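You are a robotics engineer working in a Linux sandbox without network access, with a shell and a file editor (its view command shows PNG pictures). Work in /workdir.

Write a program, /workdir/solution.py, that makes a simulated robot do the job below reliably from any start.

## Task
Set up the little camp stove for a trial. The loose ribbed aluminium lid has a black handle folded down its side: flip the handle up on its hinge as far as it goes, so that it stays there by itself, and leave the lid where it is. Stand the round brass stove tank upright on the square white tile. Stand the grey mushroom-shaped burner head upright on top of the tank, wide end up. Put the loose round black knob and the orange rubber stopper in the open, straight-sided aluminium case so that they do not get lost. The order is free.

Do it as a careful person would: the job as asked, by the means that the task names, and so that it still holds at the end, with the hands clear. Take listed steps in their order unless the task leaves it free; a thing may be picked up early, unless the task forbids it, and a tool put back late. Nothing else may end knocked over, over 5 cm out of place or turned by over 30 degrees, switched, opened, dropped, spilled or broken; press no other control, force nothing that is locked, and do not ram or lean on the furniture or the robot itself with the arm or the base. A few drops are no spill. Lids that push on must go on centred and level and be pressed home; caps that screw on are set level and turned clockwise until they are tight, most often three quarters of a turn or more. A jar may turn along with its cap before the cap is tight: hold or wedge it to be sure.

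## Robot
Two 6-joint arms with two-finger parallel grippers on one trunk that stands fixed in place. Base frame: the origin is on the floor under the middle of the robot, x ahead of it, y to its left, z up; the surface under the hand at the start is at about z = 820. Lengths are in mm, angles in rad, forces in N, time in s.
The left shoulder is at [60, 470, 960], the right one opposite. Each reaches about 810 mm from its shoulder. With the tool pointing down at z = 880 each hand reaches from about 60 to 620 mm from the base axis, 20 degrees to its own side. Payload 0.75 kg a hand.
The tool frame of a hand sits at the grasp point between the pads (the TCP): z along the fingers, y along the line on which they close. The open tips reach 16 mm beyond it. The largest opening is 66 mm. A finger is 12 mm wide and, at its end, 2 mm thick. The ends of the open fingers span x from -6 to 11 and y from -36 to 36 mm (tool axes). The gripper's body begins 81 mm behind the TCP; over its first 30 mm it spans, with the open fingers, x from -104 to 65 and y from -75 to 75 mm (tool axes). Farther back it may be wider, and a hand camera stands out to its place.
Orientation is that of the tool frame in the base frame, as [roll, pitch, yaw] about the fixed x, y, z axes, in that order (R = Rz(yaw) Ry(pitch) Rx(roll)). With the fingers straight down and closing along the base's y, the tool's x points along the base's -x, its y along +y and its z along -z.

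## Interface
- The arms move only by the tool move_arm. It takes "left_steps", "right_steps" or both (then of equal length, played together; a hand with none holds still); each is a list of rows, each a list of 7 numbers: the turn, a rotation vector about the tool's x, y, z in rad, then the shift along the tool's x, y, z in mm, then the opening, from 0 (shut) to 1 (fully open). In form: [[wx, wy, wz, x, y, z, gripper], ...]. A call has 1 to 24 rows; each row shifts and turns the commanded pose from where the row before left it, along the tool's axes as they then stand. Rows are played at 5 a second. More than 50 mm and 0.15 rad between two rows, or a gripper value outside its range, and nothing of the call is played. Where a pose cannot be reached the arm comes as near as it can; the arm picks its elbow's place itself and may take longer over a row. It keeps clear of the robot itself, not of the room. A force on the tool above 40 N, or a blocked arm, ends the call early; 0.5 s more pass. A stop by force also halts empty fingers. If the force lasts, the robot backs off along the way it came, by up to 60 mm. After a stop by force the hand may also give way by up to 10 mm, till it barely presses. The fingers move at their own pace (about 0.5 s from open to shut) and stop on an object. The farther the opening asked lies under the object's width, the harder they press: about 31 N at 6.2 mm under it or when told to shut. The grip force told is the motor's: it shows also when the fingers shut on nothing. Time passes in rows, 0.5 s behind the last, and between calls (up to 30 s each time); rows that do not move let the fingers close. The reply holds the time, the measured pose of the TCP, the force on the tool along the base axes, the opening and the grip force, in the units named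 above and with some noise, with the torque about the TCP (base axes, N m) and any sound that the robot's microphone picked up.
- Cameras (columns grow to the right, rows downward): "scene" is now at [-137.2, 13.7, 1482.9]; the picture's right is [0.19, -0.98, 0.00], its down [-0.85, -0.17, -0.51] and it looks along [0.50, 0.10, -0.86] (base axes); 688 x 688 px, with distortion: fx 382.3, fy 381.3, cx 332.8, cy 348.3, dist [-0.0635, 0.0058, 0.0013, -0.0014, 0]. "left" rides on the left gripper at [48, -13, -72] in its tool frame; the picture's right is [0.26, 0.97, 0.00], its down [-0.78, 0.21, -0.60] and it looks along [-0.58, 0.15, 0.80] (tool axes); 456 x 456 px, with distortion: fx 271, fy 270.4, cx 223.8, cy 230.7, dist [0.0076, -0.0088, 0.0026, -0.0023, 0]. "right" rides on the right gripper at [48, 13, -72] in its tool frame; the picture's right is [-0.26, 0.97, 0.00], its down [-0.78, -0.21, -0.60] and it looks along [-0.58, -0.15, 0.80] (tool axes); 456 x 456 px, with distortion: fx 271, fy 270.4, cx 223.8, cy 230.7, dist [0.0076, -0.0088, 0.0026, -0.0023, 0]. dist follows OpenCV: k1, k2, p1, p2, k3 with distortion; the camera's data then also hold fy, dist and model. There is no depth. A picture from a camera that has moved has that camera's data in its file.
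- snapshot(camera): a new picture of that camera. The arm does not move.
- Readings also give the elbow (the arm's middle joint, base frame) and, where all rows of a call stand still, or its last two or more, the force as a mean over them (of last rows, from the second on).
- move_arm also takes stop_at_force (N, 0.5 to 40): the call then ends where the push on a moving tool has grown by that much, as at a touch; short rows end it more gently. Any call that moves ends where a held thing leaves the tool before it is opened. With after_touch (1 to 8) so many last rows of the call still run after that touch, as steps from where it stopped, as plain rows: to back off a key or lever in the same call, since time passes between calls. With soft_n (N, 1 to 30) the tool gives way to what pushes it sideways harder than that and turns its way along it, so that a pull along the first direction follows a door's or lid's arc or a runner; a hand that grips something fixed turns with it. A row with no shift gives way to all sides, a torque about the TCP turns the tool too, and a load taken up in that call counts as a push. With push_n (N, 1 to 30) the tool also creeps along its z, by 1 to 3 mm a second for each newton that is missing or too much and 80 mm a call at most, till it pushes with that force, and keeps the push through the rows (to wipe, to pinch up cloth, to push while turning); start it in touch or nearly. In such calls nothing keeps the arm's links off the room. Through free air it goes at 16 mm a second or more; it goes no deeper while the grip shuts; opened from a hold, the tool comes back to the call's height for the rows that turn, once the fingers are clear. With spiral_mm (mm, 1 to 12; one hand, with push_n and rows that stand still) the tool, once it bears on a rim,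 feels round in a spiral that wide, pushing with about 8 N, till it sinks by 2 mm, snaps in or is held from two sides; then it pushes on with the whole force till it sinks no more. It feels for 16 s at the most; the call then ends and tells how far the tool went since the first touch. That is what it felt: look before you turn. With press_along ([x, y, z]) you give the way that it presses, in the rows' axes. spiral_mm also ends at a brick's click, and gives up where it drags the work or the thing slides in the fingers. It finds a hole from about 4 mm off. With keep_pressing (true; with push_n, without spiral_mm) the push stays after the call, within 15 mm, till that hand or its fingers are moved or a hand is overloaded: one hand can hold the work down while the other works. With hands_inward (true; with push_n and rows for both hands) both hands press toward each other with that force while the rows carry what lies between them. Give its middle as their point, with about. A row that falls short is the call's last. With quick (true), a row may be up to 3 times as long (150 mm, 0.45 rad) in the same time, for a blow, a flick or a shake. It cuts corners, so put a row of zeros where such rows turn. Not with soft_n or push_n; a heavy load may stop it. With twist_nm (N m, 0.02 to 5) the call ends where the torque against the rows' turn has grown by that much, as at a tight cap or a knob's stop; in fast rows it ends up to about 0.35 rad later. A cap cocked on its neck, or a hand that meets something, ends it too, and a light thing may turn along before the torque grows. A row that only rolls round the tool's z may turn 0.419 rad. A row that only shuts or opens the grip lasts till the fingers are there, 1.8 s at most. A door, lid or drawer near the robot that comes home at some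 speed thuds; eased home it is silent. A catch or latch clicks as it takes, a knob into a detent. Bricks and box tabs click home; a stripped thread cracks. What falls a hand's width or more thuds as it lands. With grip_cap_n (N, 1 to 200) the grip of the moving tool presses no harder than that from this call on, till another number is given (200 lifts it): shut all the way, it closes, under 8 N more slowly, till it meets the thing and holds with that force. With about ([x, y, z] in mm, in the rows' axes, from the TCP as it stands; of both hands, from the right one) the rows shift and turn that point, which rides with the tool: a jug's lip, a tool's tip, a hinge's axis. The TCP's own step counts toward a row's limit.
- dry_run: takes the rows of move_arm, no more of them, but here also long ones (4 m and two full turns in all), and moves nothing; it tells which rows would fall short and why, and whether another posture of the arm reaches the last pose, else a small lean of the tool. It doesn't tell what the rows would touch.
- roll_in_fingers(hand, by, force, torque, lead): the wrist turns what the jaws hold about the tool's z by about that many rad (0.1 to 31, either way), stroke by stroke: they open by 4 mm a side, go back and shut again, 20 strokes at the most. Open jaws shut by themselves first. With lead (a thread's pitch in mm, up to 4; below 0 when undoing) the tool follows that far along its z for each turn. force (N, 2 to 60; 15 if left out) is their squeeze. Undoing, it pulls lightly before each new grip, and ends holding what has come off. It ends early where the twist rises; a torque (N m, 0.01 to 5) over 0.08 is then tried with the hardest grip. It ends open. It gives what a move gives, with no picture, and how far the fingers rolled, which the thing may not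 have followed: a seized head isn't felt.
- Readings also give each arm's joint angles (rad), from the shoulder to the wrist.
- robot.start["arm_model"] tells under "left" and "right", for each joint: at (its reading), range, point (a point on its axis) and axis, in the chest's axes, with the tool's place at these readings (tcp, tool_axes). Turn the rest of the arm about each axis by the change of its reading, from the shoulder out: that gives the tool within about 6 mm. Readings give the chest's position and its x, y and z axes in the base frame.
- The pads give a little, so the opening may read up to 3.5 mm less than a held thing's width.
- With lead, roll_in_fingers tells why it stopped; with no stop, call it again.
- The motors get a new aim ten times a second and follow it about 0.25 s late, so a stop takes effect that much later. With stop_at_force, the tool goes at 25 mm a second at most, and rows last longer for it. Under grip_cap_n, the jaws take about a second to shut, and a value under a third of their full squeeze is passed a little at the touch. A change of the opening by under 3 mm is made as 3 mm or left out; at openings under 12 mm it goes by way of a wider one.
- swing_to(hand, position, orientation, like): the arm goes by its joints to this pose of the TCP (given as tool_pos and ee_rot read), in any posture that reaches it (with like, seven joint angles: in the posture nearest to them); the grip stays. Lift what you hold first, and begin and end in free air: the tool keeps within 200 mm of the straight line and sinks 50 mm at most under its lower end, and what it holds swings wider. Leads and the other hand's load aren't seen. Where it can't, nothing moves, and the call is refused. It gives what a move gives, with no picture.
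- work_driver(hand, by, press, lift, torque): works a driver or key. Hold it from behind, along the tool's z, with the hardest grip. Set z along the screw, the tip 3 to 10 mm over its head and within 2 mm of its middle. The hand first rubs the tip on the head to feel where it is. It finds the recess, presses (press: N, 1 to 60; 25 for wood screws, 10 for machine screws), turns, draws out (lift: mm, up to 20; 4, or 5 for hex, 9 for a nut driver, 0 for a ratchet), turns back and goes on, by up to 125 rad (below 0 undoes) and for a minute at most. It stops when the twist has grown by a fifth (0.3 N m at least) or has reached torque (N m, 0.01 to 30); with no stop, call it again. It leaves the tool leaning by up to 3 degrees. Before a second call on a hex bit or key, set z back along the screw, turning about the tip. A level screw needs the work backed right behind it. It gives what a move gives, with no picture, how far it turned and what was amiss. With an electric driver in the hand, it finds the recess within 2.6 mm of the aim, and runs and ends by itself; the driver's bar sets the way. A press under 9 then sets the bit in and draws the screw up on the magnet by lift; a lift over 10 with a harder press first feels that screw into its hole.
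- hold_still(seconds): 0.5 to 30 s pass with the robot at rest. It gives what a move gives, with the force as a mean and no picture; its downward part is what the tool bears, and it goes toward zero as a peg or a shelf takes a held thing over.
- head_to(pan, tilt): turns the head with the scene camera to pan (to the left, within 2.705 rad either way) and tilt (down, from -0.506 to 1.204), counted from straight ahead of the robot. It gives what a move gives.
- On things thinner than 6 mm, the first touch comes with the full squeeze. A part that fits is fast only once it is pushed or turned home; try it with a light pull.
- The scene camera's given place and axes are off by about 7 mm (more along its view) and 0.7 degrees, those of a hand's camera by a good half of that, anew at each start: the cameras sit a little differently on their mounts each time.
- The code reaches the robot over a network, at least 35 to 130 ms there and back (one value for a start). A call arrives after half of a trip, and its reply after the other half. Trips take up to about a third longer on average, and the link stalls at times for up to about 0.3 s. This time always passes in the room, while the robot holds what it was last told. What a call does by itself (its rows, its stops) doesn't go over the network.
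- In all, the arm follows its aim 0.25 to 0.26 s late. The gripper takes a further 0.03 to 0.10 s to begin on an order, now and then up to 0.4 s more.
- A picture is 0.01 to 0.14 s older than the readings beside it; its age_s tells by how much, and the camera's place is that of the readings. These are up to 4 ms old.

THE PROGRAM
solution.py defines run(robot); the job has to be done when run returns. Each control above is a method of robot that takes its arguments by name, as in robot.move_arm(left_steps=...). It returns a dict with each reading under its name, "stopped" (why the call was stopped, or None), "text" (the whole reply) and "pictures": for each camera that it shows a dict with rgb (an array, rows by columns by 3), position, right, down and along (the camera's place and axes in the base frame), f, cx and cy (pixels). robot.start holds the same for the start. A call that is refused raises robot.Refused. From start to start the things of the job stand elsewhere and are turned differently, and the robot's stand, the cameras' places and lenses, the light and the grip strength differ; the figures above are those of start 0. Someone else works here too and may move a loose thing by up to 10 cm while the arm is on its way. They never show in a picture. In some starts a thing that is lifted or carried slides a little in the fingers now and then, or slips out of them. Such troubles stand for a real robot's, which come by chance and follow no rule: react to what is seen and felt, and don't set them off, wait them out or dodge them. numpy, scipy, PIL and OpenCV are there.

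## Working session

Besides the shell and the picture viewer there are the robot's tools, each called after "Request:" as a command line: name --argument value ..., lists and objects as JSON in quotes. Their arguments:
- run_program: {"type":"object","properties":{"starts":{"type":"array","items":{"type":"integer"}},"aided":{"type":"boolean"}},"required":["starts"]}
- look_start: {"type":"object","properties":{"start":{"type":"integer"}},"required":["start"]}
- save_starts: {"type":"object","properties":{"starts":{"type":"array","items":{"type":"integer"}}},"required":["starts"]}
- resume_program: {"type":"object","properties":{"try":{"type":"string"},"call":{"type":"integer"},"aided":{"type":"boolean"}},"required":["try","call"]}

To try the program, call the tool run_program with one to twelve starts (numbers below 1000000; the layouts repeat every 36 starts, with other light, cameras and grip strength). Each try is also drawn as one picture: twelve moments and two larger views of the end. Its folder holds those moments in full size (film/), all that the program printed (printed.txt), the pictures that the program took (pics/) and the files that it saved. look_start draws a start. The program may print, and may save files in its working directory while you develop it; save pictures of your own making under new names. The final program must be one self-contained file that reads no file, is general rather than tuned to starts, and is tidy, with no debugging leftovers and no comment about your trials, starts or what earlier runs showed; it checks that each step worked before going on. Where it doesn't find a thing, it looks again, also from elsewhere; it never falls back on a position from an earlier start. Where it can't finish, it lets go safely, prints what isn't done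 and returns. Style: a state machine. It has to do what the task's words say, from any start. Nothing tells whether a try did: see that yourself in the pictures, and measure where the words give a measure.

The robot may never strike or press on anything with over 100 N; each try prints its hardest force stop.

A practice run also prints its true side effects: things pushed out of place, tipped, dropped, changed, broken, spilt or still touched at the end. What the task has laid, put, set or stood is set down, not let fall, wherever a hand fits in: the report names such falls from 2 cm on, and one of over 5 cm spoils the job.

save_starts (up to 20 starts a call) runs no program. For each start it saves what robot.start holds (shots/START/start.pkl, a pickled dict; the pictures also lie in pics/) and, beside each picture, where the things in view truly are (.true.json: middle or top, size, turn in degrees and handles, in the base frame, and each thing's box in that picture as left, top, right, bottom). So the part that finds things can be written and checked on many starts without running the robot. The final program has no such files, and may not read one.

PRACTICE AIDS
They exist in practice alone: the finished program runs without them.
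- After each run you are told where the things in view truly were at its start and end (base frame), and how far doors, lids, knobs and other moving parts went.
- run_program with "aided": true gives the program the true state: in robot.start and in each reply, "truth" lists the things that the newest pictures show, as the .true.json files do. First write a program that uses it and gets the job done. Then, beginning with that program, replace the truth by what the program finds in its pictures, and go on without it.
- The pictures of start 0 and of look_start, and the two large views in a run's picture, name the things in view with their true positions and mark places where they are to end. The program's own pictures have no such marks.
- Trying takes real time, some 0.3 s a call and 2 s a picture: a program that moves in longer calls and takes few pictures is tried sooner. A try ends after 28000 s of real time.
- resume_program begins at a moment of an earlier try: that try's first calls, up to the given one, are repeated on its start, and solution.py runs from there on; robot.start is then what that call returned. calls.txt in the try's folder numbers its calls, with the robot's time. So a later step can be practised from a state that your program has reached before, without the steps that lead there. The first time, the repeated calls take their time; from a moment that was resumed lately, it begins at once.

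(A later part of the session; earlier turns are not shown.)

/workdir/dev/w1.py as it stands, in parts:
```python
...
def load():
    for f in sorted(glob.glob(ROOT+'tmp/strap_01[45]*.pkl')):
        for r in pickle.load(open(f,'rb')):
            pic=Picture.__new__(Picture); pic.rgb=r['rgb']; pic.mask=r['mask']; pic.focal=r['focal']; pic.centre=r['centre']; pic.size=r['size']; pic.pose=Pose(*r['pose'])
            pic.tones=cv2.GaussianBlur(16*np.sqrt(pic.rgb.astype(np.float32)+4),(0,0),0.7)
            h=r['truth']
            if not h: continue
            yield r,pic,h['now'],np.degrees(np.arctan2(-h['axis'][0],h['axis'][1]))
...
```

Request:
run_program --starts '[1044,1047,1050,1053,1056,1059,1062,1065,1068,1071]' --aided true

```text
start 1044: the program ran to its end; ended at 447 s after 275 calls; force stops 0; side effects: ribbed tin handle was not taken as far as it goes; picture: runs/017_start1044/film.png
truly, at the start (base frame, mm): stove case handle middle [338.0, -112.0, 860.0], turned to -0.0 degrees (shut 0.0, open 90.0); stove knob middle [276.0, -152.0, 829.0], turned -54.0 degrees; ribbed stove case middle [410.0, 80.0, 857.0], turned -90.0 degrees; rubber stopper middle [324.0, 62.0, 833.0], turned 178.0 degrees; small brass stove tank middle [262.0, -49.0, 853.0], turned 86.0 degrees; glue drip tile middle [365.0, 348.0, 823.0], turned -160.0 degrees; stove burner head middle [351.0, 210.0, 845.0], turned 55.0 degrees; ribbed stove case cover middle [390.0, -100.0, 849.0], turned -90.0 degrees; brass hand pump middle [530.0, 70.0, 830.0], turned 90.0 degrees; pump plunger middle [530.0, 0.0, 830.0], slid to 0.0 (shut 0.0, open 90.0); wire brush middle [450.0, -320.0, 840.0], turned -82.0 degrees; lighter trigger middle [574.0, -9.0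, 829.0], slid to -0.0 (shut 0.0, open 9.0); long gas lighter middle [586.0, -33.0, 829.0], turned -90.0 degrees; filler cap middle [563.0, 397.0, 968.0], turned -90.0 degrees; fuel valve wheel middle [654.0, 324.0, 989.0], turned to 0.0 degrees (shut 0.0, open 180.0)
truly, at the end (base frame, mm): stove case handle middle [338.0, -112.0, 860.0], turned to -0.0 degrees (shut 0.0, open 90.0); stove knob middle [406.0, 75.0, 833.0], turned -102.0 degrees; ribbed stove case middle [410.0, 80.0, 857.0], turned -90.0 degrees; rubber stopper middle [432.0, 105.0, 837.0], turned 19.0 degrees; small brass stove tank middle [367.0, 347.0, 859.0], turned 133.0 degrees; glue drip tile middle [365.0, 348.0, 823.0], turned -160.0 degrees; stove burner head middle [367.0, 347.0, 917.0], turned 113.0 degrees; wire brush middle [450.0, -320.0, 840.0], turned -82.0 degrees; filler cap middle [563.0, 397.0, 968.0], turned -90.0 degrees; looped generator tube middle [630.0, 396.0, 1069.0], turned -90.0 degrees; generator jam nut middle [642.0, 393.0, 1023.0], turned to 0.0 degrees (shut 0.0, open 1440.0); lantern mantle middle [651.0, 424.0, 1089.0], turned -90.0 degrees; lantern mantle middle [651.0, 381.0, 1088.0], turned -90.0 degrees; ribbed stove case cover middle [390.0, -100.0, 849.0], turned -90.0 degrees; pressure lantern middle [640.0, 400.0, 1052.0], turned -90.0 degrees; fuel valve wheel middle [654.0, 324.0, 989.0], turned to 0.0 degrees (shut 0.0, open 180.0)
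truly, parts that move: stove case handle turns from 0 (shut) to 90 (open) degrees: -0 at the start, -0 to -0 on the way, -0 at the end; pump plunger slides from 0 (shut) to 90 (open) mm: 0 at the start, 0 to 0 on the way, 0 at the end; lighter trigger slides from 0 (shut) to 9 (open) mm: -0 at the start, -0 to -0 on the way, -0 at the end; fuel valve wheel turns from 0 (shut) to 180 (open) degrees: 0 at the start, 0 to 0 on the way, 0 at the end; generator jam nut turns from 0 (shut) to 1440 (open) degrees: 0 at the start, 0 to 0 on the way, 0 at the end; lantern bail turns from 0 (shut) to 160 (open) degrees: -0 at the start, -0 to -0 on the way, -0 at the end; left mantle holder turns from 0 (shut) to 8 (open) degrees: 0 at the start, 0 to 0 on the way, 0 at the end; right mantle holder turns from 0 (shut) to 8 (open) degrees: -0 at the start, -0 to -0 on the way, -0 at the end
STAGED DROP head None 0.0
carry: staged slip
placed; undone []
not done: the lid's handle is not seen at its stop
calls 275 t 446.6 real 653 cpu 91

start 1047: the program ran to its end; ended at 260 s after 152 calls; force stops 0; side effects: ribbed tin handle was not taken as far as it goes; picture: runs/017_start1047/film.png
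truly, at the start (base frame, mm): stove case handle middle [388.0, -111.0, 860.0], turned to -0.0 degrees (shut 0.0, open 90.0); stove knob middle [321.0, -109.0, 829.0], turned 150.0 degrees; ribbed stove case middle [444.0, 93.0, 857.0], turned -173.0 degrees; rubber stopper middle [351.0, 89.0, 833.0], turned 102.0 degrees; small brass stove tank middle [320.0, -22.0, 853.0], turned -59.0 degrees; glue drip tile middle [390.0, 365.0, 823.0], turned -18.0 degrees; stove burner head middle [367.0, 190.0, 845.0], turned 86.0 degrees; ribbed stove case cover middle [440.0, -100.0, 849.0], turned -90.0 degrees; pump plunger middle [580.0, 0.0, 830.0], slid to 0.0 (shut 0.0, open 90.0); brass hand pump middle [580.0, 70.0, 830.0], turned 90.0 degrees; wire brush middle [500.0, -320.0, 840.0], turned -82.0 degrees; lighter trigger middle [624.0, -9.0, 829.0], slid to -0.0 (shut 0.0, open 9.0)
truly, at the end (base frame, mm): stove case handle middle [388.0, -111.0, 860.0], turned to -0.0 degrees (shut 0.0, open 90.0); ribbed stove case middle [443.0, 90.0, 857.0], turned -172.0 degrees; rubber stopper middle [394.0, 90.0, 908.0], turned 137.0 degrees; small brass stove tank middle [391.0, 364.0, 859.0], turned -14.0 degrees; glue drip tile middle [390.0, 365.0, 823.0], turned -18.0 degrees; stove burner head middle [367.0, 190.0, 845.0], turned 86.0 degrees; wire brush middle [500.0, -320.0, 840.0], turned -82.0 degrees; filler cap middle [613.0, 397.0, 968.0], turned -90.0 degrees; ribbed stove case cover middle [440.0, -100.0, 849.0], turned -90.0 degrees; looped generator tube middle [680.0, 396.0, 1069.0], turned -90.0 degrees
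truly, parts that move: stove case handle turns from 0 (shut) to 90 (open) degrees: -0 at the start, -0 to -0 on the way, -0 at the end; pump plunger slides from 0 (shut) to 90 (open) mm: 0 at the start, 0 to 0 on the way, 0 at the end; lighter trigger slides from 0 (shut) to 9 (open) mm: -0 at the start, -0 to -0 on the way, -0 at the end; fuel valve wheel turns from 0 (shut) to 180 (open) degrees: 0 at the start, 0 to 0 on the way, 0 at the end; lantern bail turns from 0 (shut) to 160 (open) degrees: -0 at the start, -0 to -0 on the way, -0 at the end
STAGED DROP stopper None 0.0
carry: staged slip
placed; undone ['head']
not done: the head is not seen in its place (tank)
not done: the lid's handle is not seen at its stop
calls 152 t 259.8 real 380 cpu 52

start 1050: the program ran to its end; ended at 749 s after 496 calls; force stops 0; side effects: ribbed tin handle was not taken as far as it goes; picture: runs/017_start1050/film.png
truly, at the start (base frame, mm): stove case handle middle [388.0, -211.0, 860.0], turned to -0.0 degrees (shut 0.0, open 90.0); stove knob middle [318.0, -254.0, 829.0], turned -155.0 degrees; ribbed stove case middle [447.0, 42.0, 857.0], turned -39.0 degrees; rubber stopper middle [335.0, 46.0, 833.0], turned -152.0 degrees; small brass stove tank middle [419.0, -88.0, 853.0], turned 94.0 degrees; glue drip tile middle [450.0, 198.0, 823.0], turned 169.0 degrees; stove burner head middle [349.0, 236.0, 845.0], turned 6.0 degrees; ribbed stove case cover middle [440.0, -200.0, 849.0], turned -90.0 degrees; brass hand pump middle [580.0, -30.0, 830.0], turned 90.0 degrees; filler cap middle [613.0, 297.0, 968.0], turned -90.0 degrees; pump plunger middle [580.0, -100.0, 830.0], slid to 0.0 (shut 0.0, open 90.0); wire brush middle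 [500.0, -420.0, 840.0], turned -82.0 degrees
truly, at the end (base frame, mm): stove case handle middle [388.0, -211.0, 860.0], turned to -0.0 degrees (shut 0.0, open 90.0); stove knob middle [474.0, 39.0, 833.0], turned 35.0 degrees; ribbed stove case middle [461.0, 41.0, 857.0], turned -47.0 degrees; small brass stove tank middle [451.0, 196.0, 859.0], turned 77.0 degrees; glue drip tile middle [450.0, 198.0, 823.0], turned 169.0 degrees; stove burner head middle [452.0, 196.0, 917.0], turned 20.0 degrees; wire brush middle [500.0, -420.0, 840.0], turned -82.0 degrees; ribbed stove case cover middle [440.0, -200.0, 849.0], turned -90.0 degrees; filler cap middle [613.0, 297.0, 968.0], turned -90.0 degrees
truly, parts that move: stove case handle turns from 0 (shut) to 90 (open) degrees: -0 at the start, -0 to -0 on the way, -0 at the end; pump plunger slides from 0 (shut) to 90 (open) mm: 0 at the start, 0 to 0 on the way, 0 at the end; lighter trigger slides from 0 (shut) to 9 (open) mm: -0 at the start, -0 to -0 on the way, -0 at the end; fuel valve wheel turns from 0 (shut) to 180 (open) degrees: 0 at the start, 0 to 0 on the way, 0 at the end; lantern bail turns from 0 (shut) to 160 (open) degrees: -0 at the start, -0 to -0 on the way, -0 at the end; generator jam nut turns from 0 (shut) to 1440 (open) degrees: 0 at the start, 0 to 0 on the way, 0 at the end
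approach: the hand is held up
STAGED DROP head None 0.0
carry: staged slip
set_down: the hand is held up
set_down: the hand is held up
set_down: the hand is held up
set_down: the hand is held up
set_down: the hand is held up
set_down: the hand is held up
set_down: the hand is held up
set_down: the hand is held up
set_down: the hand is held up
set_down: the hand is held up
release: row 1 steps farther than a row can; nothing moved
placed; undone []
not done: the lid's handle is not seen at its stop
calls 495 t 748.9 real 1140 cpu 138

start 1053: the program ran to its end; ended at 1184 s after 1218 calls; force stops 0; side effects: stopper is still touched; ribbed tin handle was not taken as far as it goes; picture: runs/017_start1053/film.png
truly, at the start (base frame, mm): stove case handle middle [338.0, -211.0, 860.0], turned to -0.0 degrees (shut 0.0, open 90.0); stove knob middle [254.0, -181.0, 829.0], turned 102.0 degrees; ribbed stove case middle [384.0, -11.0, 857.0], turned -7.0 degrees; rubber stopper middle [271.0, -3.0, 833.0], turned 142.0 degrees; small brass stove tank middle [250.0, -78.0, 853.0], turned -9.0 degrees; glue drip tile middle [295.0, 230.0, 823.0], turned 117.0 degrees; stove burner head middle [357.0, 118.0, 845.0], turned -113.0 degrees; ribbed stove case cover middle [390.0, -200.0, 849.0], turned -90.0 degrees; wire brush middle [450.0, -420.0, 840.0], turned -82.0 degrees; pump plunger middle [530.0, -100.0, 830.0], slid to 0.0 (shut 0.0, open 90.0); brass hand pump middle [530.0, -30.0, 830.0], turned 90.0 degrees; lighter trigger middle [574.0, -109.0, 829.0], slid to -0.0 (shut 0.0, open 9.0); long gas lighter middle [586.0, -133.0, 829.0], turned -90.0 degrees; fuel valve wheel middle [654.0, 224.0, 989.0], turned to 0.0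 degrees (shut 0.0, open 180.0); looped generator tube middle [630.0, 296.0, 1069.0], turned -90.0 degrees; lantern mantle middle [651.0, 281.0, 1088.0], turned -90.0 degrees
truly, at the end (base frame, mm): stove case handle middle [338.0, -211.0, 860.0], turned to -0.0 degrees (shut 0.0, open 90.0); stove knob middle [395.0, -16.0, 833.0], turned -162.0 degrees; ribbed stove case middle [381.0, -11.0, 857.0], turned -6.0 degrees; rubber stopper middle [269.0, 32.0, 942.0], turned -67.0 degrees; small brass stove tank middle [297.0, 228.0, 859.0], turned 17.0 degrees; glue drip tile middle [295.0, 230.0, 823.0], turned 117.0 degrees; stove burner head middle [357.0, 118.0, 845.0], turned -113.0 degrees; ribbed stove case cover middle [390.0, -200.0, 849.0], turned -90.0 degrees; brass hand pump middle [530.0, -30.0, 830.0], turned 90.0 degrees; wire brush middle [450.0, -420.0, 840.0], turned -82.0 degrees; pump plunger middle [530.0, -100.0, 830.0], slid to 0.0 (shut 0.0, open 90.0); lighter trigger middle [574.0, -109.0, 829.0], slid to -0.0 (shut 0.0, open 9.0); long gas lighter middle [586.0, -133.0, 829.0], turned -90.0 degrees; filler cap middle [563.0, 297.0, 968.0], turned -90.0 degrees; fuel valve wheel middle [654.0, 224.0, 989.0], turned to 0.0 degrees (shut 0.0, open 180.0)
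truly, parts that move: stove case handle turns from 0 (shut) to 90 (open) degrees: -0 at the start, -0 to -0 on the way, -0 at the end; pump plunger slides from 0 (shut) to 90 (open) mm: 0 at the start, 0 to 0 on the way, 0 at the end; lighter trigger slides from 0 (shut) to 9 (open) mm: -0 at the start, -0 to -0 on the way, -0 at the end; fuel valve wheel turns from 0 (shut) to 180 (open) degrees: 0 at the start, 0 to 0 on the way, 0 at the end; generator jam nut turns from 0 (shut) to 1440 (open) degrees: 0 at the start, 0 to 0 on the way, 0 at the end; lantern bail turns from 0 (shut) to 160 (open) degrees: -0 at the start, -0 to -0 on the way, -0 at the end
 moved
release: row 1 steps farther than a row can; nothing moved
release: row 1 steps farther than a row can; nothing moved
release: row 1 steps farther than a row can; nothing moved
release: row 1 steps farther than a row can; nothing moved
release: row 1 steps farther than a row can; nothing moved
release: row 1 steps farther than a row can; nothing moved
release: row 1 steps farther than a row can; nothing moved
release: row 1 steps farther than a row can; nothing moved
release: row 1 steps farther than a row can; nothing moved
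release: row 1 steps farther than a row can; nothing moved
release: row 1 steps farther than a row can; nothing moved
release: row 1 steps farther than a row can; nothing moved
release: row 1 steps farther than a row can; nothing moved
release: row 1 steps farther than a row can; nothing moved
release: row 1 steps farther than a row can; nothing moved
release: row 1 steps farther than a row can; nothing moved
release: row 1 steps farther than a row can; nothing moved
release: row 1 steps farther than a row can; nothing moved
release: row 1 steps farther than a row can; nothing moved
release: row 1 steps farther than a row can; nothing moved
release: row 1 steps farther than a row can; nothing moved
release: row 1 steps farther than a row can; nothing moved
release: row 1 steps farther than a row can; nothing moved
release: row 1 steps farther than a row can; nothing moved
release: row 1 steps farther than a row can; nothing moved
release: row 1 steps farther than a row can; nothing moved
release: row 1 steps farther than a row can; nothing moved
release: row 1 steps farther than a row can; nothing moved
release: row 1 steps farther than a row can; nothing moved
release: row 1 steps farther than a row can; nothing moved
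release: row 1 steps farther than a row can; nothing moved
release: row 1 steps farther than a row can; nothing moved
release: row 1 steps farther than a row can; nothing moved
release: row 1 steps farther than a row can; nothing moved
release: row 1 steps farther than a row can; nothing moved
release: row 1 steps farther than a row can; nothing moved
release: row 1 steps farther than a row can; nothing moved
release: row 1 steps farther than a row can; nothing moved
release: row 1 steps farther than a row can; nothing moved
not done: the stopper is not seen in its place (case)
not done: the head is not seen in its place (tank)
not done: the lid's handle is not seen at its stop
calls 965 t 1183.5 real 1830 cpu 81

start 1056: the program ran to its end; ended at 535 s after 292 calls; force stops 0; side effects: ribbed tin handle was not taken as far as it goes; picture: runs/017_start1056/film.png
truly, at the start (base frame, mm): stove case handle middle [338.0, -162.0, 860.0], turned to -0.0 degrees (shut 0.0, open 90.0); stove knob middle [245.0, -111.0, 829.0], turned 48.0 degrees; ribbed stove case middle [441.0, 8.0, 857.0], turned 87.0 degrees; rubber stopper middle [360.0, 162.0, 833.0], turned 138.0 degrees; small brass stove tank middle [247.0, -34.0, 853.0], turned 92.0 degrees; glue drip tile middle [334.0, 335.0, 823.0], turned -158.0 degrees; stove burner head middle [247.0, 142.0, 845.0], turned -25.0 degrees; ribbed stove case cover middle [390.0, -150.0, 849.0], turned -90.0 degrees; brass hand pump middle [530.0, 20.0, 830.0], turned 90.0 degrees; pump plunger middle [530.0, -50.0, 830.0], slid to 0.0 (shut 0.0, open 90.0); filler cap middle [563.0, 347.0, 968.0], turned -90.0 degrees; lighter trigger middle [574.0, -59.0, 829.0], slid to -0.0 (shut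 0.0, open 9.0); fuel valve wheel middle [654.0, 274.0, 989.0], turned to 0.0 degrees (shut 0.0, open 180.0); long gas lighter middle [586.0, -83.0, 829.0], turned -90.0 degrees; looped generator tube middle [630.0, 346.0, 1069.0], turned -90.0 degrees; lantern mantle middle [651.0, 331.0, 1088.0], turned -90.0 degrees
truly, at the end (base frame, mm): stove case handle middle [338.0, -162.0, 860.0], turned to -0.0 degrees (shut 0.0, open 90.0); stove knob middle [454.0, -3.0, 833.0], turned 89.0 degrees; ribbed stove case middle [440.0, 7.0, 857.0], turned 87.0 degrees; rubber stopper middle [442.0, 32.0, 837.0], turned 91.0 degrees; small brass stove tank middle [335.0, 334.0, 859.0], turned 94.0 degrees; glue drip tile middle [334.0, 335.0, 823.0], turned -158.0 degrees; stove burner head middle [337.0, 334.0, 917.0], turned -106.0 degrees; wire brush middle [450.0, -370.0, 840.0], turned -82.0 degrees; filler cap middle [563.0, 347.0, 968.0], turned -90.0 degrees; ribbed stove case cover middle [390.0, -150.0, 849.0], turned -90.0 degrees; looped generator tube middle [630.0, 346.0, 1069.0], turned -90.0 degrees; lantern mantle middle [651.0, 374.0, 1089.0], turned -90.0 degrees; lantern mantle middle [651.0, 331.0, 1088.0], turned -90.0 degrees; pressure lantern middle [640.0, 350.0, 1052.0], turned -90.0 degrees; fuel valve wheel middle [654.0, 274.0, 989.0], turned to 0.0 degrees (shut 0.0, open 180.0); lantern bail middle [670.0, 308.0, 1003.0], turned to -0.0 degrees (shut 0.0, open 160.0)
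truly, parts that move: stove case handle turns from 0 (shut) to 90 (open) degrees: -0 at the start, -0 to -0 on the way, -0 at the end; pump plunger slides from 0 (shut) to 90 (open) mm: 0 at the start, 0 to 0 on the way, 0 at the end; lighter trigger slides from 0 (shut) to 9 (open) mm: -0 at the start, -0 to -0 on the way, -0 at the end; fuel valve wheel turns from 0 (shut) to 180 (open) degrees: 0 at the start, 0 to 0 on the way, 0 at the end; generator jam nut turns from 0 (shut) to 1440 (open) degrees: 0 at the start, 0 to 0 on the way, 0 at the end; lantern bail turns from 0 (shut) to 160 (open) degrees: -0 at the start, -0 to -0 on the way, -0 at the end
approach: the tank is not seen
STAGED DROP head None 0.0
carry: staged slip
grasp: the head is not seen
placed; undone []
not done: the lid's handle is not seen at its stop
calls 292 t 534.7 real 733 cpu 122

start 1059: the program ran to its end; ended at 189 s after 108 calls; force stops 0; side effects: ribbed tin handle was not taken as far as it goes; picture: runs/017_start1059/film.png
truly, at the start (base frame, mm): stove case handle middle [338.0, -161.0, 860.0], turned to -0.0 degrees (shut 0.0, open 90.0); stove knob middle [256.0, -191.0, 829.0], turned 149.0 degrees; ribbed stove case middle [425.0, 28.0, 857.0], turned 5.0 degrees; rubber stopper middle [272.0, 41.0, 833.0], turned -87.0 degrees; small brass stove tank middle [288.0, -30.0, 853.0], turned 134.0 degrees; glue drip tile middle [427.0, 170.0, 823.0], turned -149.0 degrees; stove burner head middle [273.0, 188.0, 845.0], turned -125.0 degrees; ribbed stove case cover middle [390.0, -150.0, 849.0], turned -90.0 degrees; pump plunger middle [530.0, -50.0, 830.0], slid to 0.0 (shut 0.0, open 90.0); wire brush middle [450.0, -370.0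, 840.0], turned -82.0 degrees; brass hand pump middle [530.0, 20.0, 830.0], turned 90.0 degrees; lighter trigger middle [574.0, -59.0, 829.0], slid to -0.0 (shut 0.0, open 9.0); long gas lighter middle [586.0, -83.0, 829.0], turned -90.0 degrees; filler cap middle [563.0, 347.0, 968.0], turned -90.0 degrees; fuel valve wheel middle [654.0, 274.0, 989.0], turned to 0.0 degrees (shut 0.0, open 180.0); looped generator tube middle [630.0, 346.0, 1069.0], turned -90.0 degrees
truly, at the end (base frame, mm): stove case handle middle [338.0, -161.0, 860.0], turned to -0.0 degrees (shut 0.0, open 90.0); stove knob middle [429.0, 14.0, 833.0], turned 134.0 degrees; ribbed stove case middle [425.0, 28.0, 857.0], turned 5.0 degrees; rubber stopper middle [272.0, 41.0, 833.0], turned -87.0 degrees; small brass stove tank middle [428.0, 169.0, 859.0], turned 144.0 degrees; glue drip tile middle [427.0, 170.0, 823.0], turned -149.0 degrees; stove burner head middle [273.0, 188.0, 845.0], turned -125.0 degrees; wire brush middle [450.0, -370.0, 840.0], turned -82.0 degrees; filler cap middle [563.0, 347.0, 968.0], turned -90.0 degrees; ribbed stove case cover middle [390.0, -150.0, 849.0], turned -90.0 degrees; looped generator tube middle [630.0, 346.0, 1069.0], turned -90.0 degrees; lantern mantle middle [651.0, 374.0, 1089.0], turned -90.0 degrees; lantern mantle middle [651.0, 331.0, 1088.0], turned -90.0 degrees; right mantle holder middle [651.0, 329.0, 1112.0], turned to -0.0 degrees (shut 0.0, open 8.0); pressure lantern middle [640.0, 350.0, 1052.0], turned -90.0 degrees; fuel valve wheel middle [654.0, 274.0, 989.0], turned to 0.0 degrees (shut 0.0, open 180.0)
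truly, parts that move: stove case handle turns from 0 (shut) to 90 (open) degrees: -0 at the start, -0 to -0 on the way, -0 at the end; pump plunger slides from 0 (shut) to 90 (open) mm: 0 at the start, 0 to 0 on the way, 0 at the end; lighter trigger slides from 0 (shut) to 9 (open) mm: -0 at the start, -0 to -0 on the way, -0 at the end; fuel valve wheel turns from 0 (shut) to 180 (open) degrees: 0 at the start, 0 to 0 on the way, 0 at the end; generator jam nut turns from 0 (shut) to 1440 (open) degrees: 0 at the start, 0 to 0 on the way, 0 at the end; lantern bail turns from 0 (shut) to 160 (open) degrees: -0 at the start, -0 to -0 on the way, -0 at the end; right mantle holder turns from 0 (shut) to 8 (open) degrees: -0 at the start, -0 to -0 on the way, -0 at the end; left mantle holder turns from 0 (shut) to 8 (open) degrees: 0 at the start, 0 to 0 on the way, 0 at the end
STAGED DROP knob None 0.0
carry: staged slip
placed; undone ['stopper', 'head']
not done: the stopper is not seen in its place (case)
not done: the head is not seen in its place (tank)
not done: the lid's handle is not seen at its stop
calls 108 t 189.0 real 308 cpu 42

start 1062: the program ran to its end; ended at 468 s after 273 calls; force stops 0; side effects: ribbed tin handle was not taken as far as it goes; picture: runs/017_start1062/film.png
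truly, at the start (base frame, mm): stove case handle middle [388.0, -211.0, 860.0], turned to -0.0 degrees (shut 0.0, open 90.0); stove knob middle [289.0, -170.0, 829.0], turned -164.0 degrees; ribbed stove case middle [479.0, 3.0, 857.0], turned -80.0 degrees; rubber stopper middle [370.0, -9.0, 833.0], turned -20.0 degrees; small brass stove tank middle [304.0, -86.0, 853.0], turned -142.0 degrees; glue drip tile middle [351.0, 184.0, 823.0], turned -179.0 degrees; stove burner head middle [341.0, 82.0, 845.0], turned -76.0 degrees; ribbed stove case cover middle [440.0, -200.0, 849.0], turned -90.0 degrees; wire brush middle [500.0, -420.0, 840.0], turned -82.0 degrees; pump plunger middle [580.0, -100.0, 830.0], slid to 0.0 (shut 0.0, open 90.0); lighter trigger middle [624.0, -109.0, 829.0], slid to -0.0 (shut 0.0, open 9.0); brass hand pump middle [580.0, -30.0, 830.0], turned 90.0 degrees; long gas lighter middle [636.0, -133.0, 829.0], turned -90.0 degrees; filler cap middle [613.0, 297.0, 968.0], turned -90.0 degrees
truly, at the end (base frame, mm): stove case handle middle [388.0, -211.0, 860.0], turned to -0.0 degrees (shut 0.0, open 90.0); stove knob middle [490.0, -7.0, 833.0], turned -131.0 degrees; ribbed stove case middle [479.0, 3.0, 857.0], turned -80.0 degrees; rubber stopper middle [482.0, 32.0, 837.0], turned -27.0 degrees; small brass stove tank middle [352.0, 183.0, 859.0], turned -119.0 degrees; glue drip tile middle [351.0, 184.0, 823.0], turned -179.0 degrees; stove burner head middle [354.0, 183.0, 917.0], turned -51.0 degrees; wire brush middle [500.0, -420.0, 840.0], turned -82.0 degrees; ribbed stove case cover middle [440.0, -200.0, 849.0], turned -90.0 degrees; filler cap middle [613.0, 297.0, 968.0], turned -90.0 degrees
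truly, parts that move: stove case handle turns from 0 (shut) to 90 (open) degrees: -0 at the start, -0 to -0 on the way, -0 at the end; pump plunger slides from 0 (shut) to 90 (open) mm: 0 at the start, 0 to 0 on the way, 0 at the end; lighter trigger slides from 0 (shut) to 9 (open) mm: -0 at the start, -0 to -0 on the way, -0 at the end; fuel valve wheel turns from 0 (shut) to 180 (open) degrees: 0 at the start, 0 to 0 on the way, 0 at the end; lantern bail turns from 0 (shut) to 160 (open) degrees: -0 at the start, -0 to -0 on the way, -0 at the end; generator jam nut turns from 0 (shut) to 1440 (open) degrees: 0 at the start, 0 to 0 on the way, 0 at the end
STAGED DROP head None 0.0
carry: staged slip
grasp: the head has slipped from the fingers
placed; undone []
not done: the lid's handle is not seen at its stop
calls 273 t 467.5 real 693 cpu 106

start 1065: the program ran to its end; ended at 401 s after 194 calls; force stops 0; side effects: stopper on the floor; stopper was dropped, not set down; ribbed tin handle was not taken as far as it goes; picture: runs/017_start1065/film.png
truly, at the start (base frame, mm): stove case handle middle [338.0, -161.0, 860.0], turned to -0.0 degrees (shut 0.0, open 90.0); stove knob middle [258.0, -165.0, 829.0], turned -132.0 degrees; ribbed stove case middle [401.0, 62.0, 857.0], turned -19.0 degrees; rubber stopper middle [240.0, 75.0, 833.0], turned -164.0 degrees; small brass stove tank middle [286.0, -12.0, 853.0], turned -85.0 degrees; glue drip tile middle [395.0, 319.0, 823.0], turned 38.0 degrees; stove burner head middle [335.0, 208.0, 845.0], turned -149.0 degrees; ribbed stove case cover middle [390.0, -150.0, 849.0], turned -90.0 degrees; filler cap middle [563.0, 347.0, 968.0], turned -90.0 degrees; brass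 hand pump middle [530.0, 20.0, 830.0], turned 90.0 degrees; fuel valve wheel middle [654.0, 274.0, 989.0], turned to 0.0 degrees (shut 0.0, open 180.0); looped generator tube middle [630.0, 346.0, 1069.0], turned -90.0 degrees; lantern mantle middle [651.0, 331.0, 1088.0], turned -90.0 degrees; pump plunger middle [530.0, -50.0, 830.0], slid to 0.0 (shut 0.0, open 90.0); lantern bail middle [670.0, 308.0, 1003.0], turned to -0.0 degrees (shut 0.0, open 160.0); lantern mantle middle [651.0, 374.0, 1089.0], turned -90.0 degrees
truly, at the end (base frame, mm): stove case handle middle [338.0, -161.0, 860.0], turned to -0.0 degrees (shut 0.0, open 90.0); stove knob middle [411.0, 61.0, 833.0], turned -110.0 degrees; ribbed stove case middle [401.0, 62.0, 857.0], turned -18.0 degrees; small brass stove tank middle [396.0, 318.0, 859.0], turned -125.0 degrees; glue drip tile middle [395.0, 319.0, 823.0], turned 38.0 degrees; stove burner head middle [397.0, 317.0, 917.0], turned 164.0 degrees; wire brush middle [450.0, -370.0, 840.0], turned -82.0 degrees; filler cap middle [563.0, 347.0, 968.0], turned -90.0 degrees; ribbed stove case cover middle [390.0, -150.0, 849.0], turned -90.0 degrees; looped generator tube middle [630.0, 346.0, 1069.0], turned -90.0 degrees; lantern mantle middle [651.0, 374.0, 1089.0], turned -90.0 degrees; lantern mantle middle [651.0, 331.0, 1088.0], turned -90.0 degrees; pressure lantern middle [640.0, 350.0, 1052.0], turned -90.0 degrees; fuel valve wheel middle [654.0, 274.0, 989.0], turned to 0.0 degrees (shut 0.0, open 180.0); lantern bail middle [670.0, 308.0, 1003.0], turned to -0.0 degrees (shut 0.0, open 160.0)
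truly, parts that move: stove case handle turns from 0 (shut) to 90 (open) degrees: -0 at the start, -0 to -0 on the way, -0 at the end; fuel valve wheel turns from 0 (shut) to 180 (open) degrees: 0 at the start, 0 to 0 on the way, 0 at the end; pump plunger slides from 0 (shut) to 90 (open) mm: 0 at the start, 0 to 0 on the way, 0 at the end; lantern bail turns from 0 (shut) to 160 (open) degrees: -0 at the start, -0 to -0 on the way, -0 at the end; lighter trigger slides from 0 (shut) to 9 (open) mm: -0 at the start, -0 to -0 on the way, -0 at the end; generator jam nut turns from 0 (shut) to 1440 (open) degrees: 0 at the start, 0 to 0 on the way, 0 at the end
approach: something has moved
STAGED DROP stopper None 0.0
carry: staged slip
not done: the stopper is not seen in its place (case)
not done: the lid's handle is not seen at its stop
calls 194 t 401.1 real 591 cpu 76

start 1068: the program ran to its end; ended at 500 s after 238 calls; force stops 0; side effects: stove tank tipped; stove tank was dropped, not set down; ribbed tin handle was not taken as far as it goes; picture: runs/017_start1068/film.png
truly, at the start (base frame, mm): stove case handle middle [388.0, -111.0, 860.0], turned to -0.0 degrees (shut 0.0, open 90.0); stove knob middle [340.0, -157.0, 829.0], turned 66.0 degrees; ribbed stove case middle [460.0, 111.0, 857.0], turned -130.0 degrees; rubber stopper middle [313.0, 117.0, 833.0], turned -115.0 degrees; small brass stove tank middle [315.0, 34.0, 853.0], turned -118.0 degrees; glue drip tile middle [333.0, 361.0, 823.0], turned -33.0 degrees; stove burner head middle [312.0, 184.0, 845.0], turned 47.0 degrees; ribbed stove case cover middle [440.0, -100.0, 849.0], turned -90.0 degrees; brass hand pump middle [580.0, 70.0, 830.0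], turned 90.0 degrees; pump plunger middle [580.0, 0.0, 830.0], slid to 0.0 (shut 0.0, open 90.0); filler cap middle [613.0, 397.0, 968.0], turned -90.0 degrees; wire brush middle [500.0, -320.0, 840.0], turned -82.0 degrees; lighter trigger middle [624.0, -9.0, 829.0], slid to -0.0 (shut 0.0, open 9.0); long gas lighter middle [636.0, -33.0, 829.0], turned -90.0 degrees; fuel valve wheel middle [704.0, 324.0, 989.0], turned to 0.0 degrees (shut 0.0, open 180.0); looped generator tube middle [680.0, 396.0, 1069.0], turned -90.0 degrees
truly, at the end (base frame, mm): stove case handle middle [388.0, -111.0, 860.0], turned to -0.0 degrees (shut 0.0, open 90.0); stove knob middle [488.0, 118.0, 833.0], turned -142.0 degrees; ribbed stove case middle [460.0, 111.0, 857.0], turned -130.0 degrees; small brass stove tank middle [405.0, 273.0, 848.0], turned -7.0 degrees; glue drip tile middle [333.0, 361.0, 823.0], turned -33.0 degrees; stove burner head middle [337.0, 0.0, 845.0], turned 37.0 degrees; wire brush middle [500.0, -320.0, 840.0], turned -82.0 degrees; filler cap middle [613.0, 397.0, 968.0], turned -90.0 degrees; ribbed stove case cover middle [440.0, -100.0, 849.0], turned -90.0 degrees; looped generator tube middle [680.0, 396.0, 1069.0], turned -90.0 degrees
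truly, parts that move: stove case handle turns from 0 (shut) to 90 (open) degrees: -0 at the start, -0 to -0 on the way, -0 at the end; pump plunger slides from 0 (shut) to 90 (open) mm: 0 at the start, 0 to 0 on the way, 0 at the end; lighter trigger slides from 0 (shut) to 9 (open) mm: -0 at the start, -0 to -0 on the way, -0 at the end; fuel valve wheel turns from 0 (shut) to 180 (open) degrees: 0 at the start, 0 to 0 on the way, 0 at the end; lantern bail turns from 0 (shut) to 160 (open) degrees: -0 at the start, -0 to -0 on the way, -0 at the end
STAGED DROP tank None 0.0
carry: staged slip
approach: the tank is not seen
approach: the tank is not seen
approach: the tank is not seen
approach: the tank is not seen
approach: the tank is not seen
approach: the tank is not seen
approach: the tank is not seen
not done: the tank is not seen in its place (tile)
not done: the head is not seen in its place (tank)
not done: the lid's handle is not seen at its stop
calls 238 t 499.8 real 708 cpu 154

start 1071: the program ran to its end; ended at 146 s after 76 calls; force stops 0; side effects: ribbed tin handle was not taken as far as it goes; picture: runs/017_start1071/film.png
truly, at the start (base frame, mm): stove case handle middle [388.0, -112.0, 860.0], turned to -0.0 degrees (shut 0.0, open 90.0); stove knob middle [312.0, -123.0, 829.0], turned -177.0 degrees; ribbed stove case middle [467.0, 65.0, 857.0], turned 175.0 degrees; rubber stopper middle [324.0, 93.0, 833.0], turned -16.0 degrees; small brass stove tank middle [331.0, -11.0, 853.0], turned -95.0 degrees; glue drip tile middle [380.0, 300.0, 823.0], turned -142.0 degrees; stove burner head middle [324.0, 191.0, 845.0], turned 133.0 degrees; ribbed stove case cover middle [440.0, -100.0, 849.0], turned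 -90.0 degrees; wire brush middle [500.0, -320.0, 840.0], turned -82.0 degrees; pump plunger middle [580.0, 0.0, 830.0], slid to 0.0 (shut 0.0, open 90.0); filler cap middle [613.0, 397.0, 968.0], turned -90.0 degrees; brass hand pump middle [580.0, 70.0, 830.0], turned 90.0 degrees; lighter trigger middle [624.0, -9.0, 829.0], slid to -0.0 (shut 0.0, open 9.0); looped generator tube middle [680.0, 396.0, 1069.0], turned -90.0 degrees; fuel valve wheel middle [704.0, 324.0, 989.0], turned to 0.0 degrees (shut 0.0, open 180.0)
truly, at the end (base frame, mm): stove case handle middle [388.0, -112.0, 860.0], turned to -0.0 degrees (shut 0.0, open 90.0); stove knob middle [312.0, -123.0, 829.0], turned -177.0 degrees; ribbed stove case middle [467.0, 65.0, 857.0], turned 175.0 degrees; rubber stopper middle [324.0, 93.0, 833.0], turned -16.0 degrees; small brass stove tank middle [380.0, 300.0, 859.0], turned -81.0 degrees; glue drip tile middle [380.0, 300.0, 823.0], turned -142.0 degrees; stove burner head middle [324.0, 191.0, 845.0], turned 133.0 degrees; wire brush middle [500.0, -320.0, 840.0], turned -82.0 degrees; filler cap middle [613.0, 397.0, 968.0], turned -90.0 degrees; ribbed stove case cover middle [440.0, -100.0, 849.0], turned -90.0 degrees; looped generator tube middle [680.0, 396.0, 1069.0], turned -90.0 degrees
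truly, parts that move: stove case handle turns from 0 (shut) to 90 (open) degrees: -0 at the start, -0 to -0 on the way, -0 at the end; pump plunger slides from 0 (shut) to 90 (open) mm: 0 at the start, 0 to 0 on the way, 0 at the end; lighter trigger slides from 0 (shut) to 9 (open) mm: -0 at the start, -0 to -0 on the way, -0 at the end; fuel valve wheel turns from 0 (shut) to 180 (open) degrees: 0 at the start, 0 to 0 on the way, 0 at the end; lantern bail turns from 0 (shut) to 160 (open) degrees: -0 at the start, -0 to -0 on the way, -0 at the end
approach: something has moved
STAGED DROP tank None 0.0
carry: staged slip
placed; undone ['knob', 'stopper', 'head']
not done: the knob is not seen in its place (case)
not done: the stopper is not seen in its place (case)
not done: the head is not seen in its place (tank)
not done: the lid's handle is not seen at its stop
calls 76 t 145.8 real 232 cpu 41
```

```bash
cd /workdir && f(){ sed -E 's/ti\[[^]]*\] //; s/li\[[^]]*\] //; s/ ang [0-9.]+//' | cut -c1-150; }; echo == 1047; awk '/staged slip/{p=1} p' runs/017_start1047/log.txt | grep -v "^    #" | f | head -24; echo == 1053; awk '/staged slip/{p=1} p' runs/017_start1053/log.txt | f | awk '/TROUBLE/{n++} n<3' | tail -32
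```

```text
== 1047
   TROUBLE Trouble('staged slip')
#146 t=247.2 cpu=49 RECOVER stopper
#149 t=251.8 cpu=49 SURVEY stopper
  #152 look scene: ti100 ta100 li92 ca77 kn65 he70 ; kn55
    strap True open 0.7 yaw -168.2 true -0.0 -167.3 [440.0, -100.0, 849.0]
== 1053
    #137 l at [270.7 138.2 844.1] miss [ 0.8 -1.9  0.3] gap 45.0 F [3.3, -4.3, -8.7]
    #138 l at [272.4 136.2 845.1] miss [-0.9  0.1 -0.8] gap 45.0 F [-1.6, 3.1, -4.0]
    open 0.0 -> 21.7
    #140 l at [272.3 136.1 858.6] miss [ 0.4 -1.4  2.8] gap 21.7 F [0.8, -0.3, -8.6]
  #141 look left: ti100 li100 he90 grip [ 3.5  0.3 15.5] tilt 95.3 sup 0.65
#141 t=236.9 cpu=49 CARRY stopper
    #142 l at [272.5 135.8 939.7] miss [-0.5  1.1 -1.1] gap 21.7 F [0.0, -0.4, -9.6]
    #144 l at [266.5  30.9 939.5] miss [-3.3  2.4 -1. ] gap 21.2 F [-0.8, -4.1, 4.0]
    #145 l at [266.5  31.5 938.6] miss [ -3.3   1.8 -77.9] gap 21.2 F [-0.9, -5.1, 2.6]
    #146 l at [266.5  31.5 938.4] miss [ -3.3   1.8 -77.7] gap 21.2 F [-0.2, -3.9, 3.3]
    #147 l at [266.5  31.6 938.2] miss [ -3.3   1.7 -77.5] gap 21.2 F [0.4, -2.3, 1.7]
  #148 look left: ti100 ta94 ca96 he100 grip [ 6.1  0.6 16. ] tilt 178.9 sup 0.86
#148 t=249.0 cpu=50 SET_DOWN stopper
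    #149 l at [264.9  31.4 937.6] miss [  -2.5    1.8 -101.2] gap 21.2 F [-0.4, 8.1, 4.1]
    #150 l at [264.9  31.3 937.5] miss [  -2.5    1.9 -101.1] gap 21.2 F [-0.2, 7.9, 4.5]
    #151 l at [264.9  31.2 937.5] miss [  -2.5    2.  -101.1] gap 21.2 F [-0.9, 7.1, 4.9]
   TROUBLE Trouble('the hand is held up')
#151 t=252.7 cpu=50 RECOVER stopper
    #153 l at [257.8  27.3 938.1] miss [-1.2 -1.8  0.2] gap 21.2 F [-0.1, 22.3, 5.1]
    #154 l at [257.6  27.1 938.1] miss [ 0.2  0.2 -0. ] gap 21.2 F [1.1, 21.3, 4.4]
  #155 look left: ti100 ta91 ca98 grip [ 6.2  0.6 16. ] tilt 178.4 sup 0.85
  #156 look scene: ti96 ta98 li94 ca87 kn100 he91
#156 t=255.9 cpu=50 CARRY stopper
    #157 l at [262.5  23.7 937.8] miss [0.8 2.3 0.5] gap 21.2 F [0.3, -24.7, -7.6]
    #158 l at [263.   24.1 936.4] miss [  0.3   1.9 -78.1] gap 21.2 F [-1.3, 6.6, 4.1]
    #159 l at [263.   24.1 936.1] miss [  0.3   1.9 -77.8] gap 21.2 F [-0.8, 7.5, 4.0]
    #160 l at [263.   24.1 936. ] miss [  0.3   1.9 -77.7] gap 21.2 F [-0.6, 7.2, 3.3]
  #161 look left: ti100 ta94 ca91 he91 grip [ 6.3  0.6 15.7] tilt 179.8 sup 0.92
#161 t=260.6 cpu=51 SET_DOWN stopper
    #162 l at [263.2  24.3 935.5] miss [  0.2   1.9 -99.4] gap 21.2 F [-0.7, 6.6, 4.0]
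    #163 l at [263.2  24.3 935.3] miss [  0.2   1.9 -99.2] gap 21.2 F [-1.7, 5.9, 2.8]
    #164 l at [263.3  24.3 935.2] miss [  0.2   1.9 -99.1] gap 21.2 F [-1.3, 6.3, 3.8]
```

```bash
cd /workdir && awk '/staged slip/{p=1} p' runs/017_start1053/log.txt | grep -m3 "plan\|   true" | cut -c1-200; python3 - <<'EOF'
import pickle,numpy as np
np.set_printoptions(precision=2,suppress=True,linewidth=150)
st,log=pickle.load(open('runs/017_start1053/log.pkl','rb'))
print(st['arm_model']['left']['range'])
for n in (141,143,144,145):
    name,k,r=log[n]
    print(n+1,name,np.array(k['left_steps']).sum(0)[:6],len(k['left_steps']),r['left_tool_pos'],r['left_ee_rot'],np.array(r['left_joint angles'])[[0,1,3,4,5,6]],r['stopped'],[k for k in r if not k.startswith(('left','right'))]); print('   ',r['text'][:330].replace('\n',' | '))
st,log=pickle.load(open('runs/017_start1050/log.pkl','rb'))
import collections
for n,(name,k,r) in enumerate(log):
    if name=='move_arm' and not r['text'].startswith('t:'): print(n+1,r['text'][:200].replace('\n',' | ')); break
EOF
awk '/staged slip/{p=1} p' runs/017_start1050/log.txt | sed -E 's/ti\[[^]]*\] //; s/li\[[^]]*\] //' | cut -c1-150 | awk '/TROUBLE/{n++} n<2' | tail -22
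```

```text
   true ti[295. 230. 823.] ta[297. 228. 859.] li[ 390. -200.  849.] ca[381. -11. 857.] st[266. 139. 832.] kn[395. -16. 833.] he[357. 118. 845.]
   plan 19.6 left None [-58.1   0. ]
[[-3.05433, 3.05433], [-1.81514, 1.22173], [0.0, 0.0], [0.03491, 3.10669], [-3.05433, 3.05433], [-1.8326, 2.19911], [-3.05433, 3.05433]]
142 move_arm [ -0.     0.    -0.     1.98  -0.6  -79.83] 8 [270.0, 144.1, 937.7] [-3.127, -0.029, 1.763] [ 1.    0.18  1.75  0.    1.24 -0.38] None ['stopped', 'text', 't', 'chest position', 'chest axes', 'head pan, tilt', 'truth', 'pictures']
    t: 239.6 | left_tool_pos: [270.0, 144.1, 937.7] | left_ee_rot: [-3.127, -0.029, 1.763] | left_wrist_force: [0.0, -0.4, -9.6] | left_ft_torque: [-0.32, -0.21, -0.04] | left_finger_gap: 21.7 | left_grasp_force: 33.1 | left_joint angles: [0.998, 0.185, 0.0, 1.749, 0.002, 1.239, -0.382] | left_elbow: [122.0, 374.0, 1244.1] | right_tool_pos: [225.9, -
144 move_arm [-0.04  0.05  0.   -0.15  2.71 -2.31] 4 [265.6, 37.7, 940.5] [-2.939, -1.503, 0.403] [ 1.49  0.95  1.08 -1.25  2.01 -1.04] None ['stopped', 'text', 't', 'chest position', 'chest axes', 'head pan, tilt', 'truth', 'pictures']
    t: 246.6 | left_tool_pos: [265.6, 37.7, 940.5] | left_ee_rot: [-2.939, -1.503, 0.403] | left_wrist_force: [-0.8, -4.1, 4.0] | left_ft_torque: [0.13, 0.01, 0.37] | left_finger_gap: 21.2 | left_grasp_force: 33.0 | left_joint angles: [1.494, 0.948, 0.0, 1.082, -1.253, 2.007, -1.037] | left_elbow: [80.9, 192.0, 1087.0] | right_tool_pos: [225.7, -425.
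145 move_arm [ -0.01  -0.01  -0.   -76.59  -1.23   3.58] 8 [265.6, 38.3, 939.6] [-2.904, -1.505, 0.366] [ 1.49  0.95  1.09 -1.25  2.01 -1.04] None ['stopped', 'text', 't', 'chest position', 'chest axes', 'head pan, tilt', 'truth', 'pictures']
    t: 247.4 | left_tool_pos: [265.6, 38.3, 939.6] | left_ee_rot: [-2.904, -1.505, 0.366] | left_wrist_force: [-0.9, -5.1, 2.6] | left_ft_torque: [0.14, -0.03, 0.4] | left_finger_gap: 21.2 | left_grasp_force: 32.8 | left_joint angles: [1.494, 0.948, 0.0, 1.086, -1.255, 2.007, -1.037] | left_elbow: [80.9, 192.0, 1087.0] | left hand out of reach, appro
146 move_arm [ -0.    -0.01   0.   -77.35  -2.2    4.08] 8 [265.6, 38.3, 939.4] [-2.894, -1.504, 0.356] [ 1.49  0.95  1.09 -1.25  2.   -1.04] None ['stopped', 'text', 't', 'chest position', 'chest axes', 'head pan, tilt', 'truth', 'pictures']
    t: 248.2 | left_tool_pos: [265.6, 38.3, 939.4] | left_ee_rot: [-2.894, -1.504, 0.356] | left_wrist_force: [-0.2, -3.9, 3.3] | left_ft_torque: [0.14, 0.03, 0.36] | left_finger_gap: 21.2 | left_grasp_force: 33.1 | left_joint angles: [1.494, 0.949, 0.0, 1.086, -1.255, 2.005, -1.037] | left_elbow: [81.0, 192.0, 1086.0] | left hand out of reach, appro
  #223 look left: ti100 ta99 he75
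    #224 l at [322.1 290.1 864.9] miss [0.6 0.7 2. ] ang 0.4 gap 66.1 F [7.7, -7.6, -10.8]
    #225 l at [321.6 290.1 866.3] miss [1.1 0.7 0.7] ang 0.3 gap 66.1 F [8.4, -7.7, -9.9]
    #226 l at [322.7 291.7 867.1] miss [-0.  -1.  -0.1] ang 0.1 gap 66.1 F [4.0, -6.0, -10.9]
  #227 look left: ti97 ta97 he72
#227 t=395.9 cpu=77 GRASP head
    #228 l at [343.1 277.3 846.2] miss [-0.1 -0.2 -2.9] ang 0.5 gap 66.1 F [-7.4, 3.6, 8.5]
    #229 l at [343.5 277.4 844.1] miss [-0.5 -0.3 -0.8] ang 0.2 gap 66.1 F [-7.8, 4.7, 3.9]
    open 0.0 -> 47.0
    #231 l at [342.1 278.  853.9] miss [ 2.4 -0.5  4.5] ang 0.7 gap 47.0 F [0.0, -2.8, -14.5]
    #232 l at [344.7 278.1 857.2] miss [-0.3 -0.5  1.2] ang 0.6 gap 47.0 F [2.4, 0.6, -11.0]
  #233 look left: ta82 grip [-1.5 -0.1 -0.1] tilt 179.2 sup 0.68
#233 t=403.2 cpu=78 CARRY head
    #234 l at [343.4 278.9 867. ] miss [ 0.7 -0.5  0.9] ang 0.3 gap 47.0 F [2.4, -0.9, -15.4]
    #236 l at [343.1 268.9 866.8] miss [  -8.7 -150.     8.1] ang 107.3 gap 47.0 F [0.1, 5.0, -2.6]
    #238 l at [343.1 202.9 881.1] miss [ -8.6 -84.   -6.2] ang 63.0 gap 47.0 F [-10.6, 7.9, -0.9]
    #239 l at [344.7 200.6 882.6] miss [-10.3 -81.6  -7.7] ang 61.5 gap 47.0 F [-8.7, 9.2, -0.9]
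  #240 look left: ti100 li93 ca89 grip [-1.6  0.1 -0.1] tilt 136.9 sup 0.61
#240 t=413.2 cpu=79 SET_DOWN head
    #241 l at [343.2 197.8 883.5] miss [ -8.9 -78.7 -30.6] ang 59.3 gap 47.0 F [-10.4, 9.2, -1.5]
    #242 l at [341.9 193.6 884.1] miss [ -7.6 -74.6 -31.2] ang 57.6 gap 47.0 F [-11.0, 9.7, -1.5]
    #243 l at [341.2 190.  885.1] miss [ -6.9 -70.9 -32.1] ang 56.2 gap 47.0 F [-10.7, 9.4, -1.0]
```

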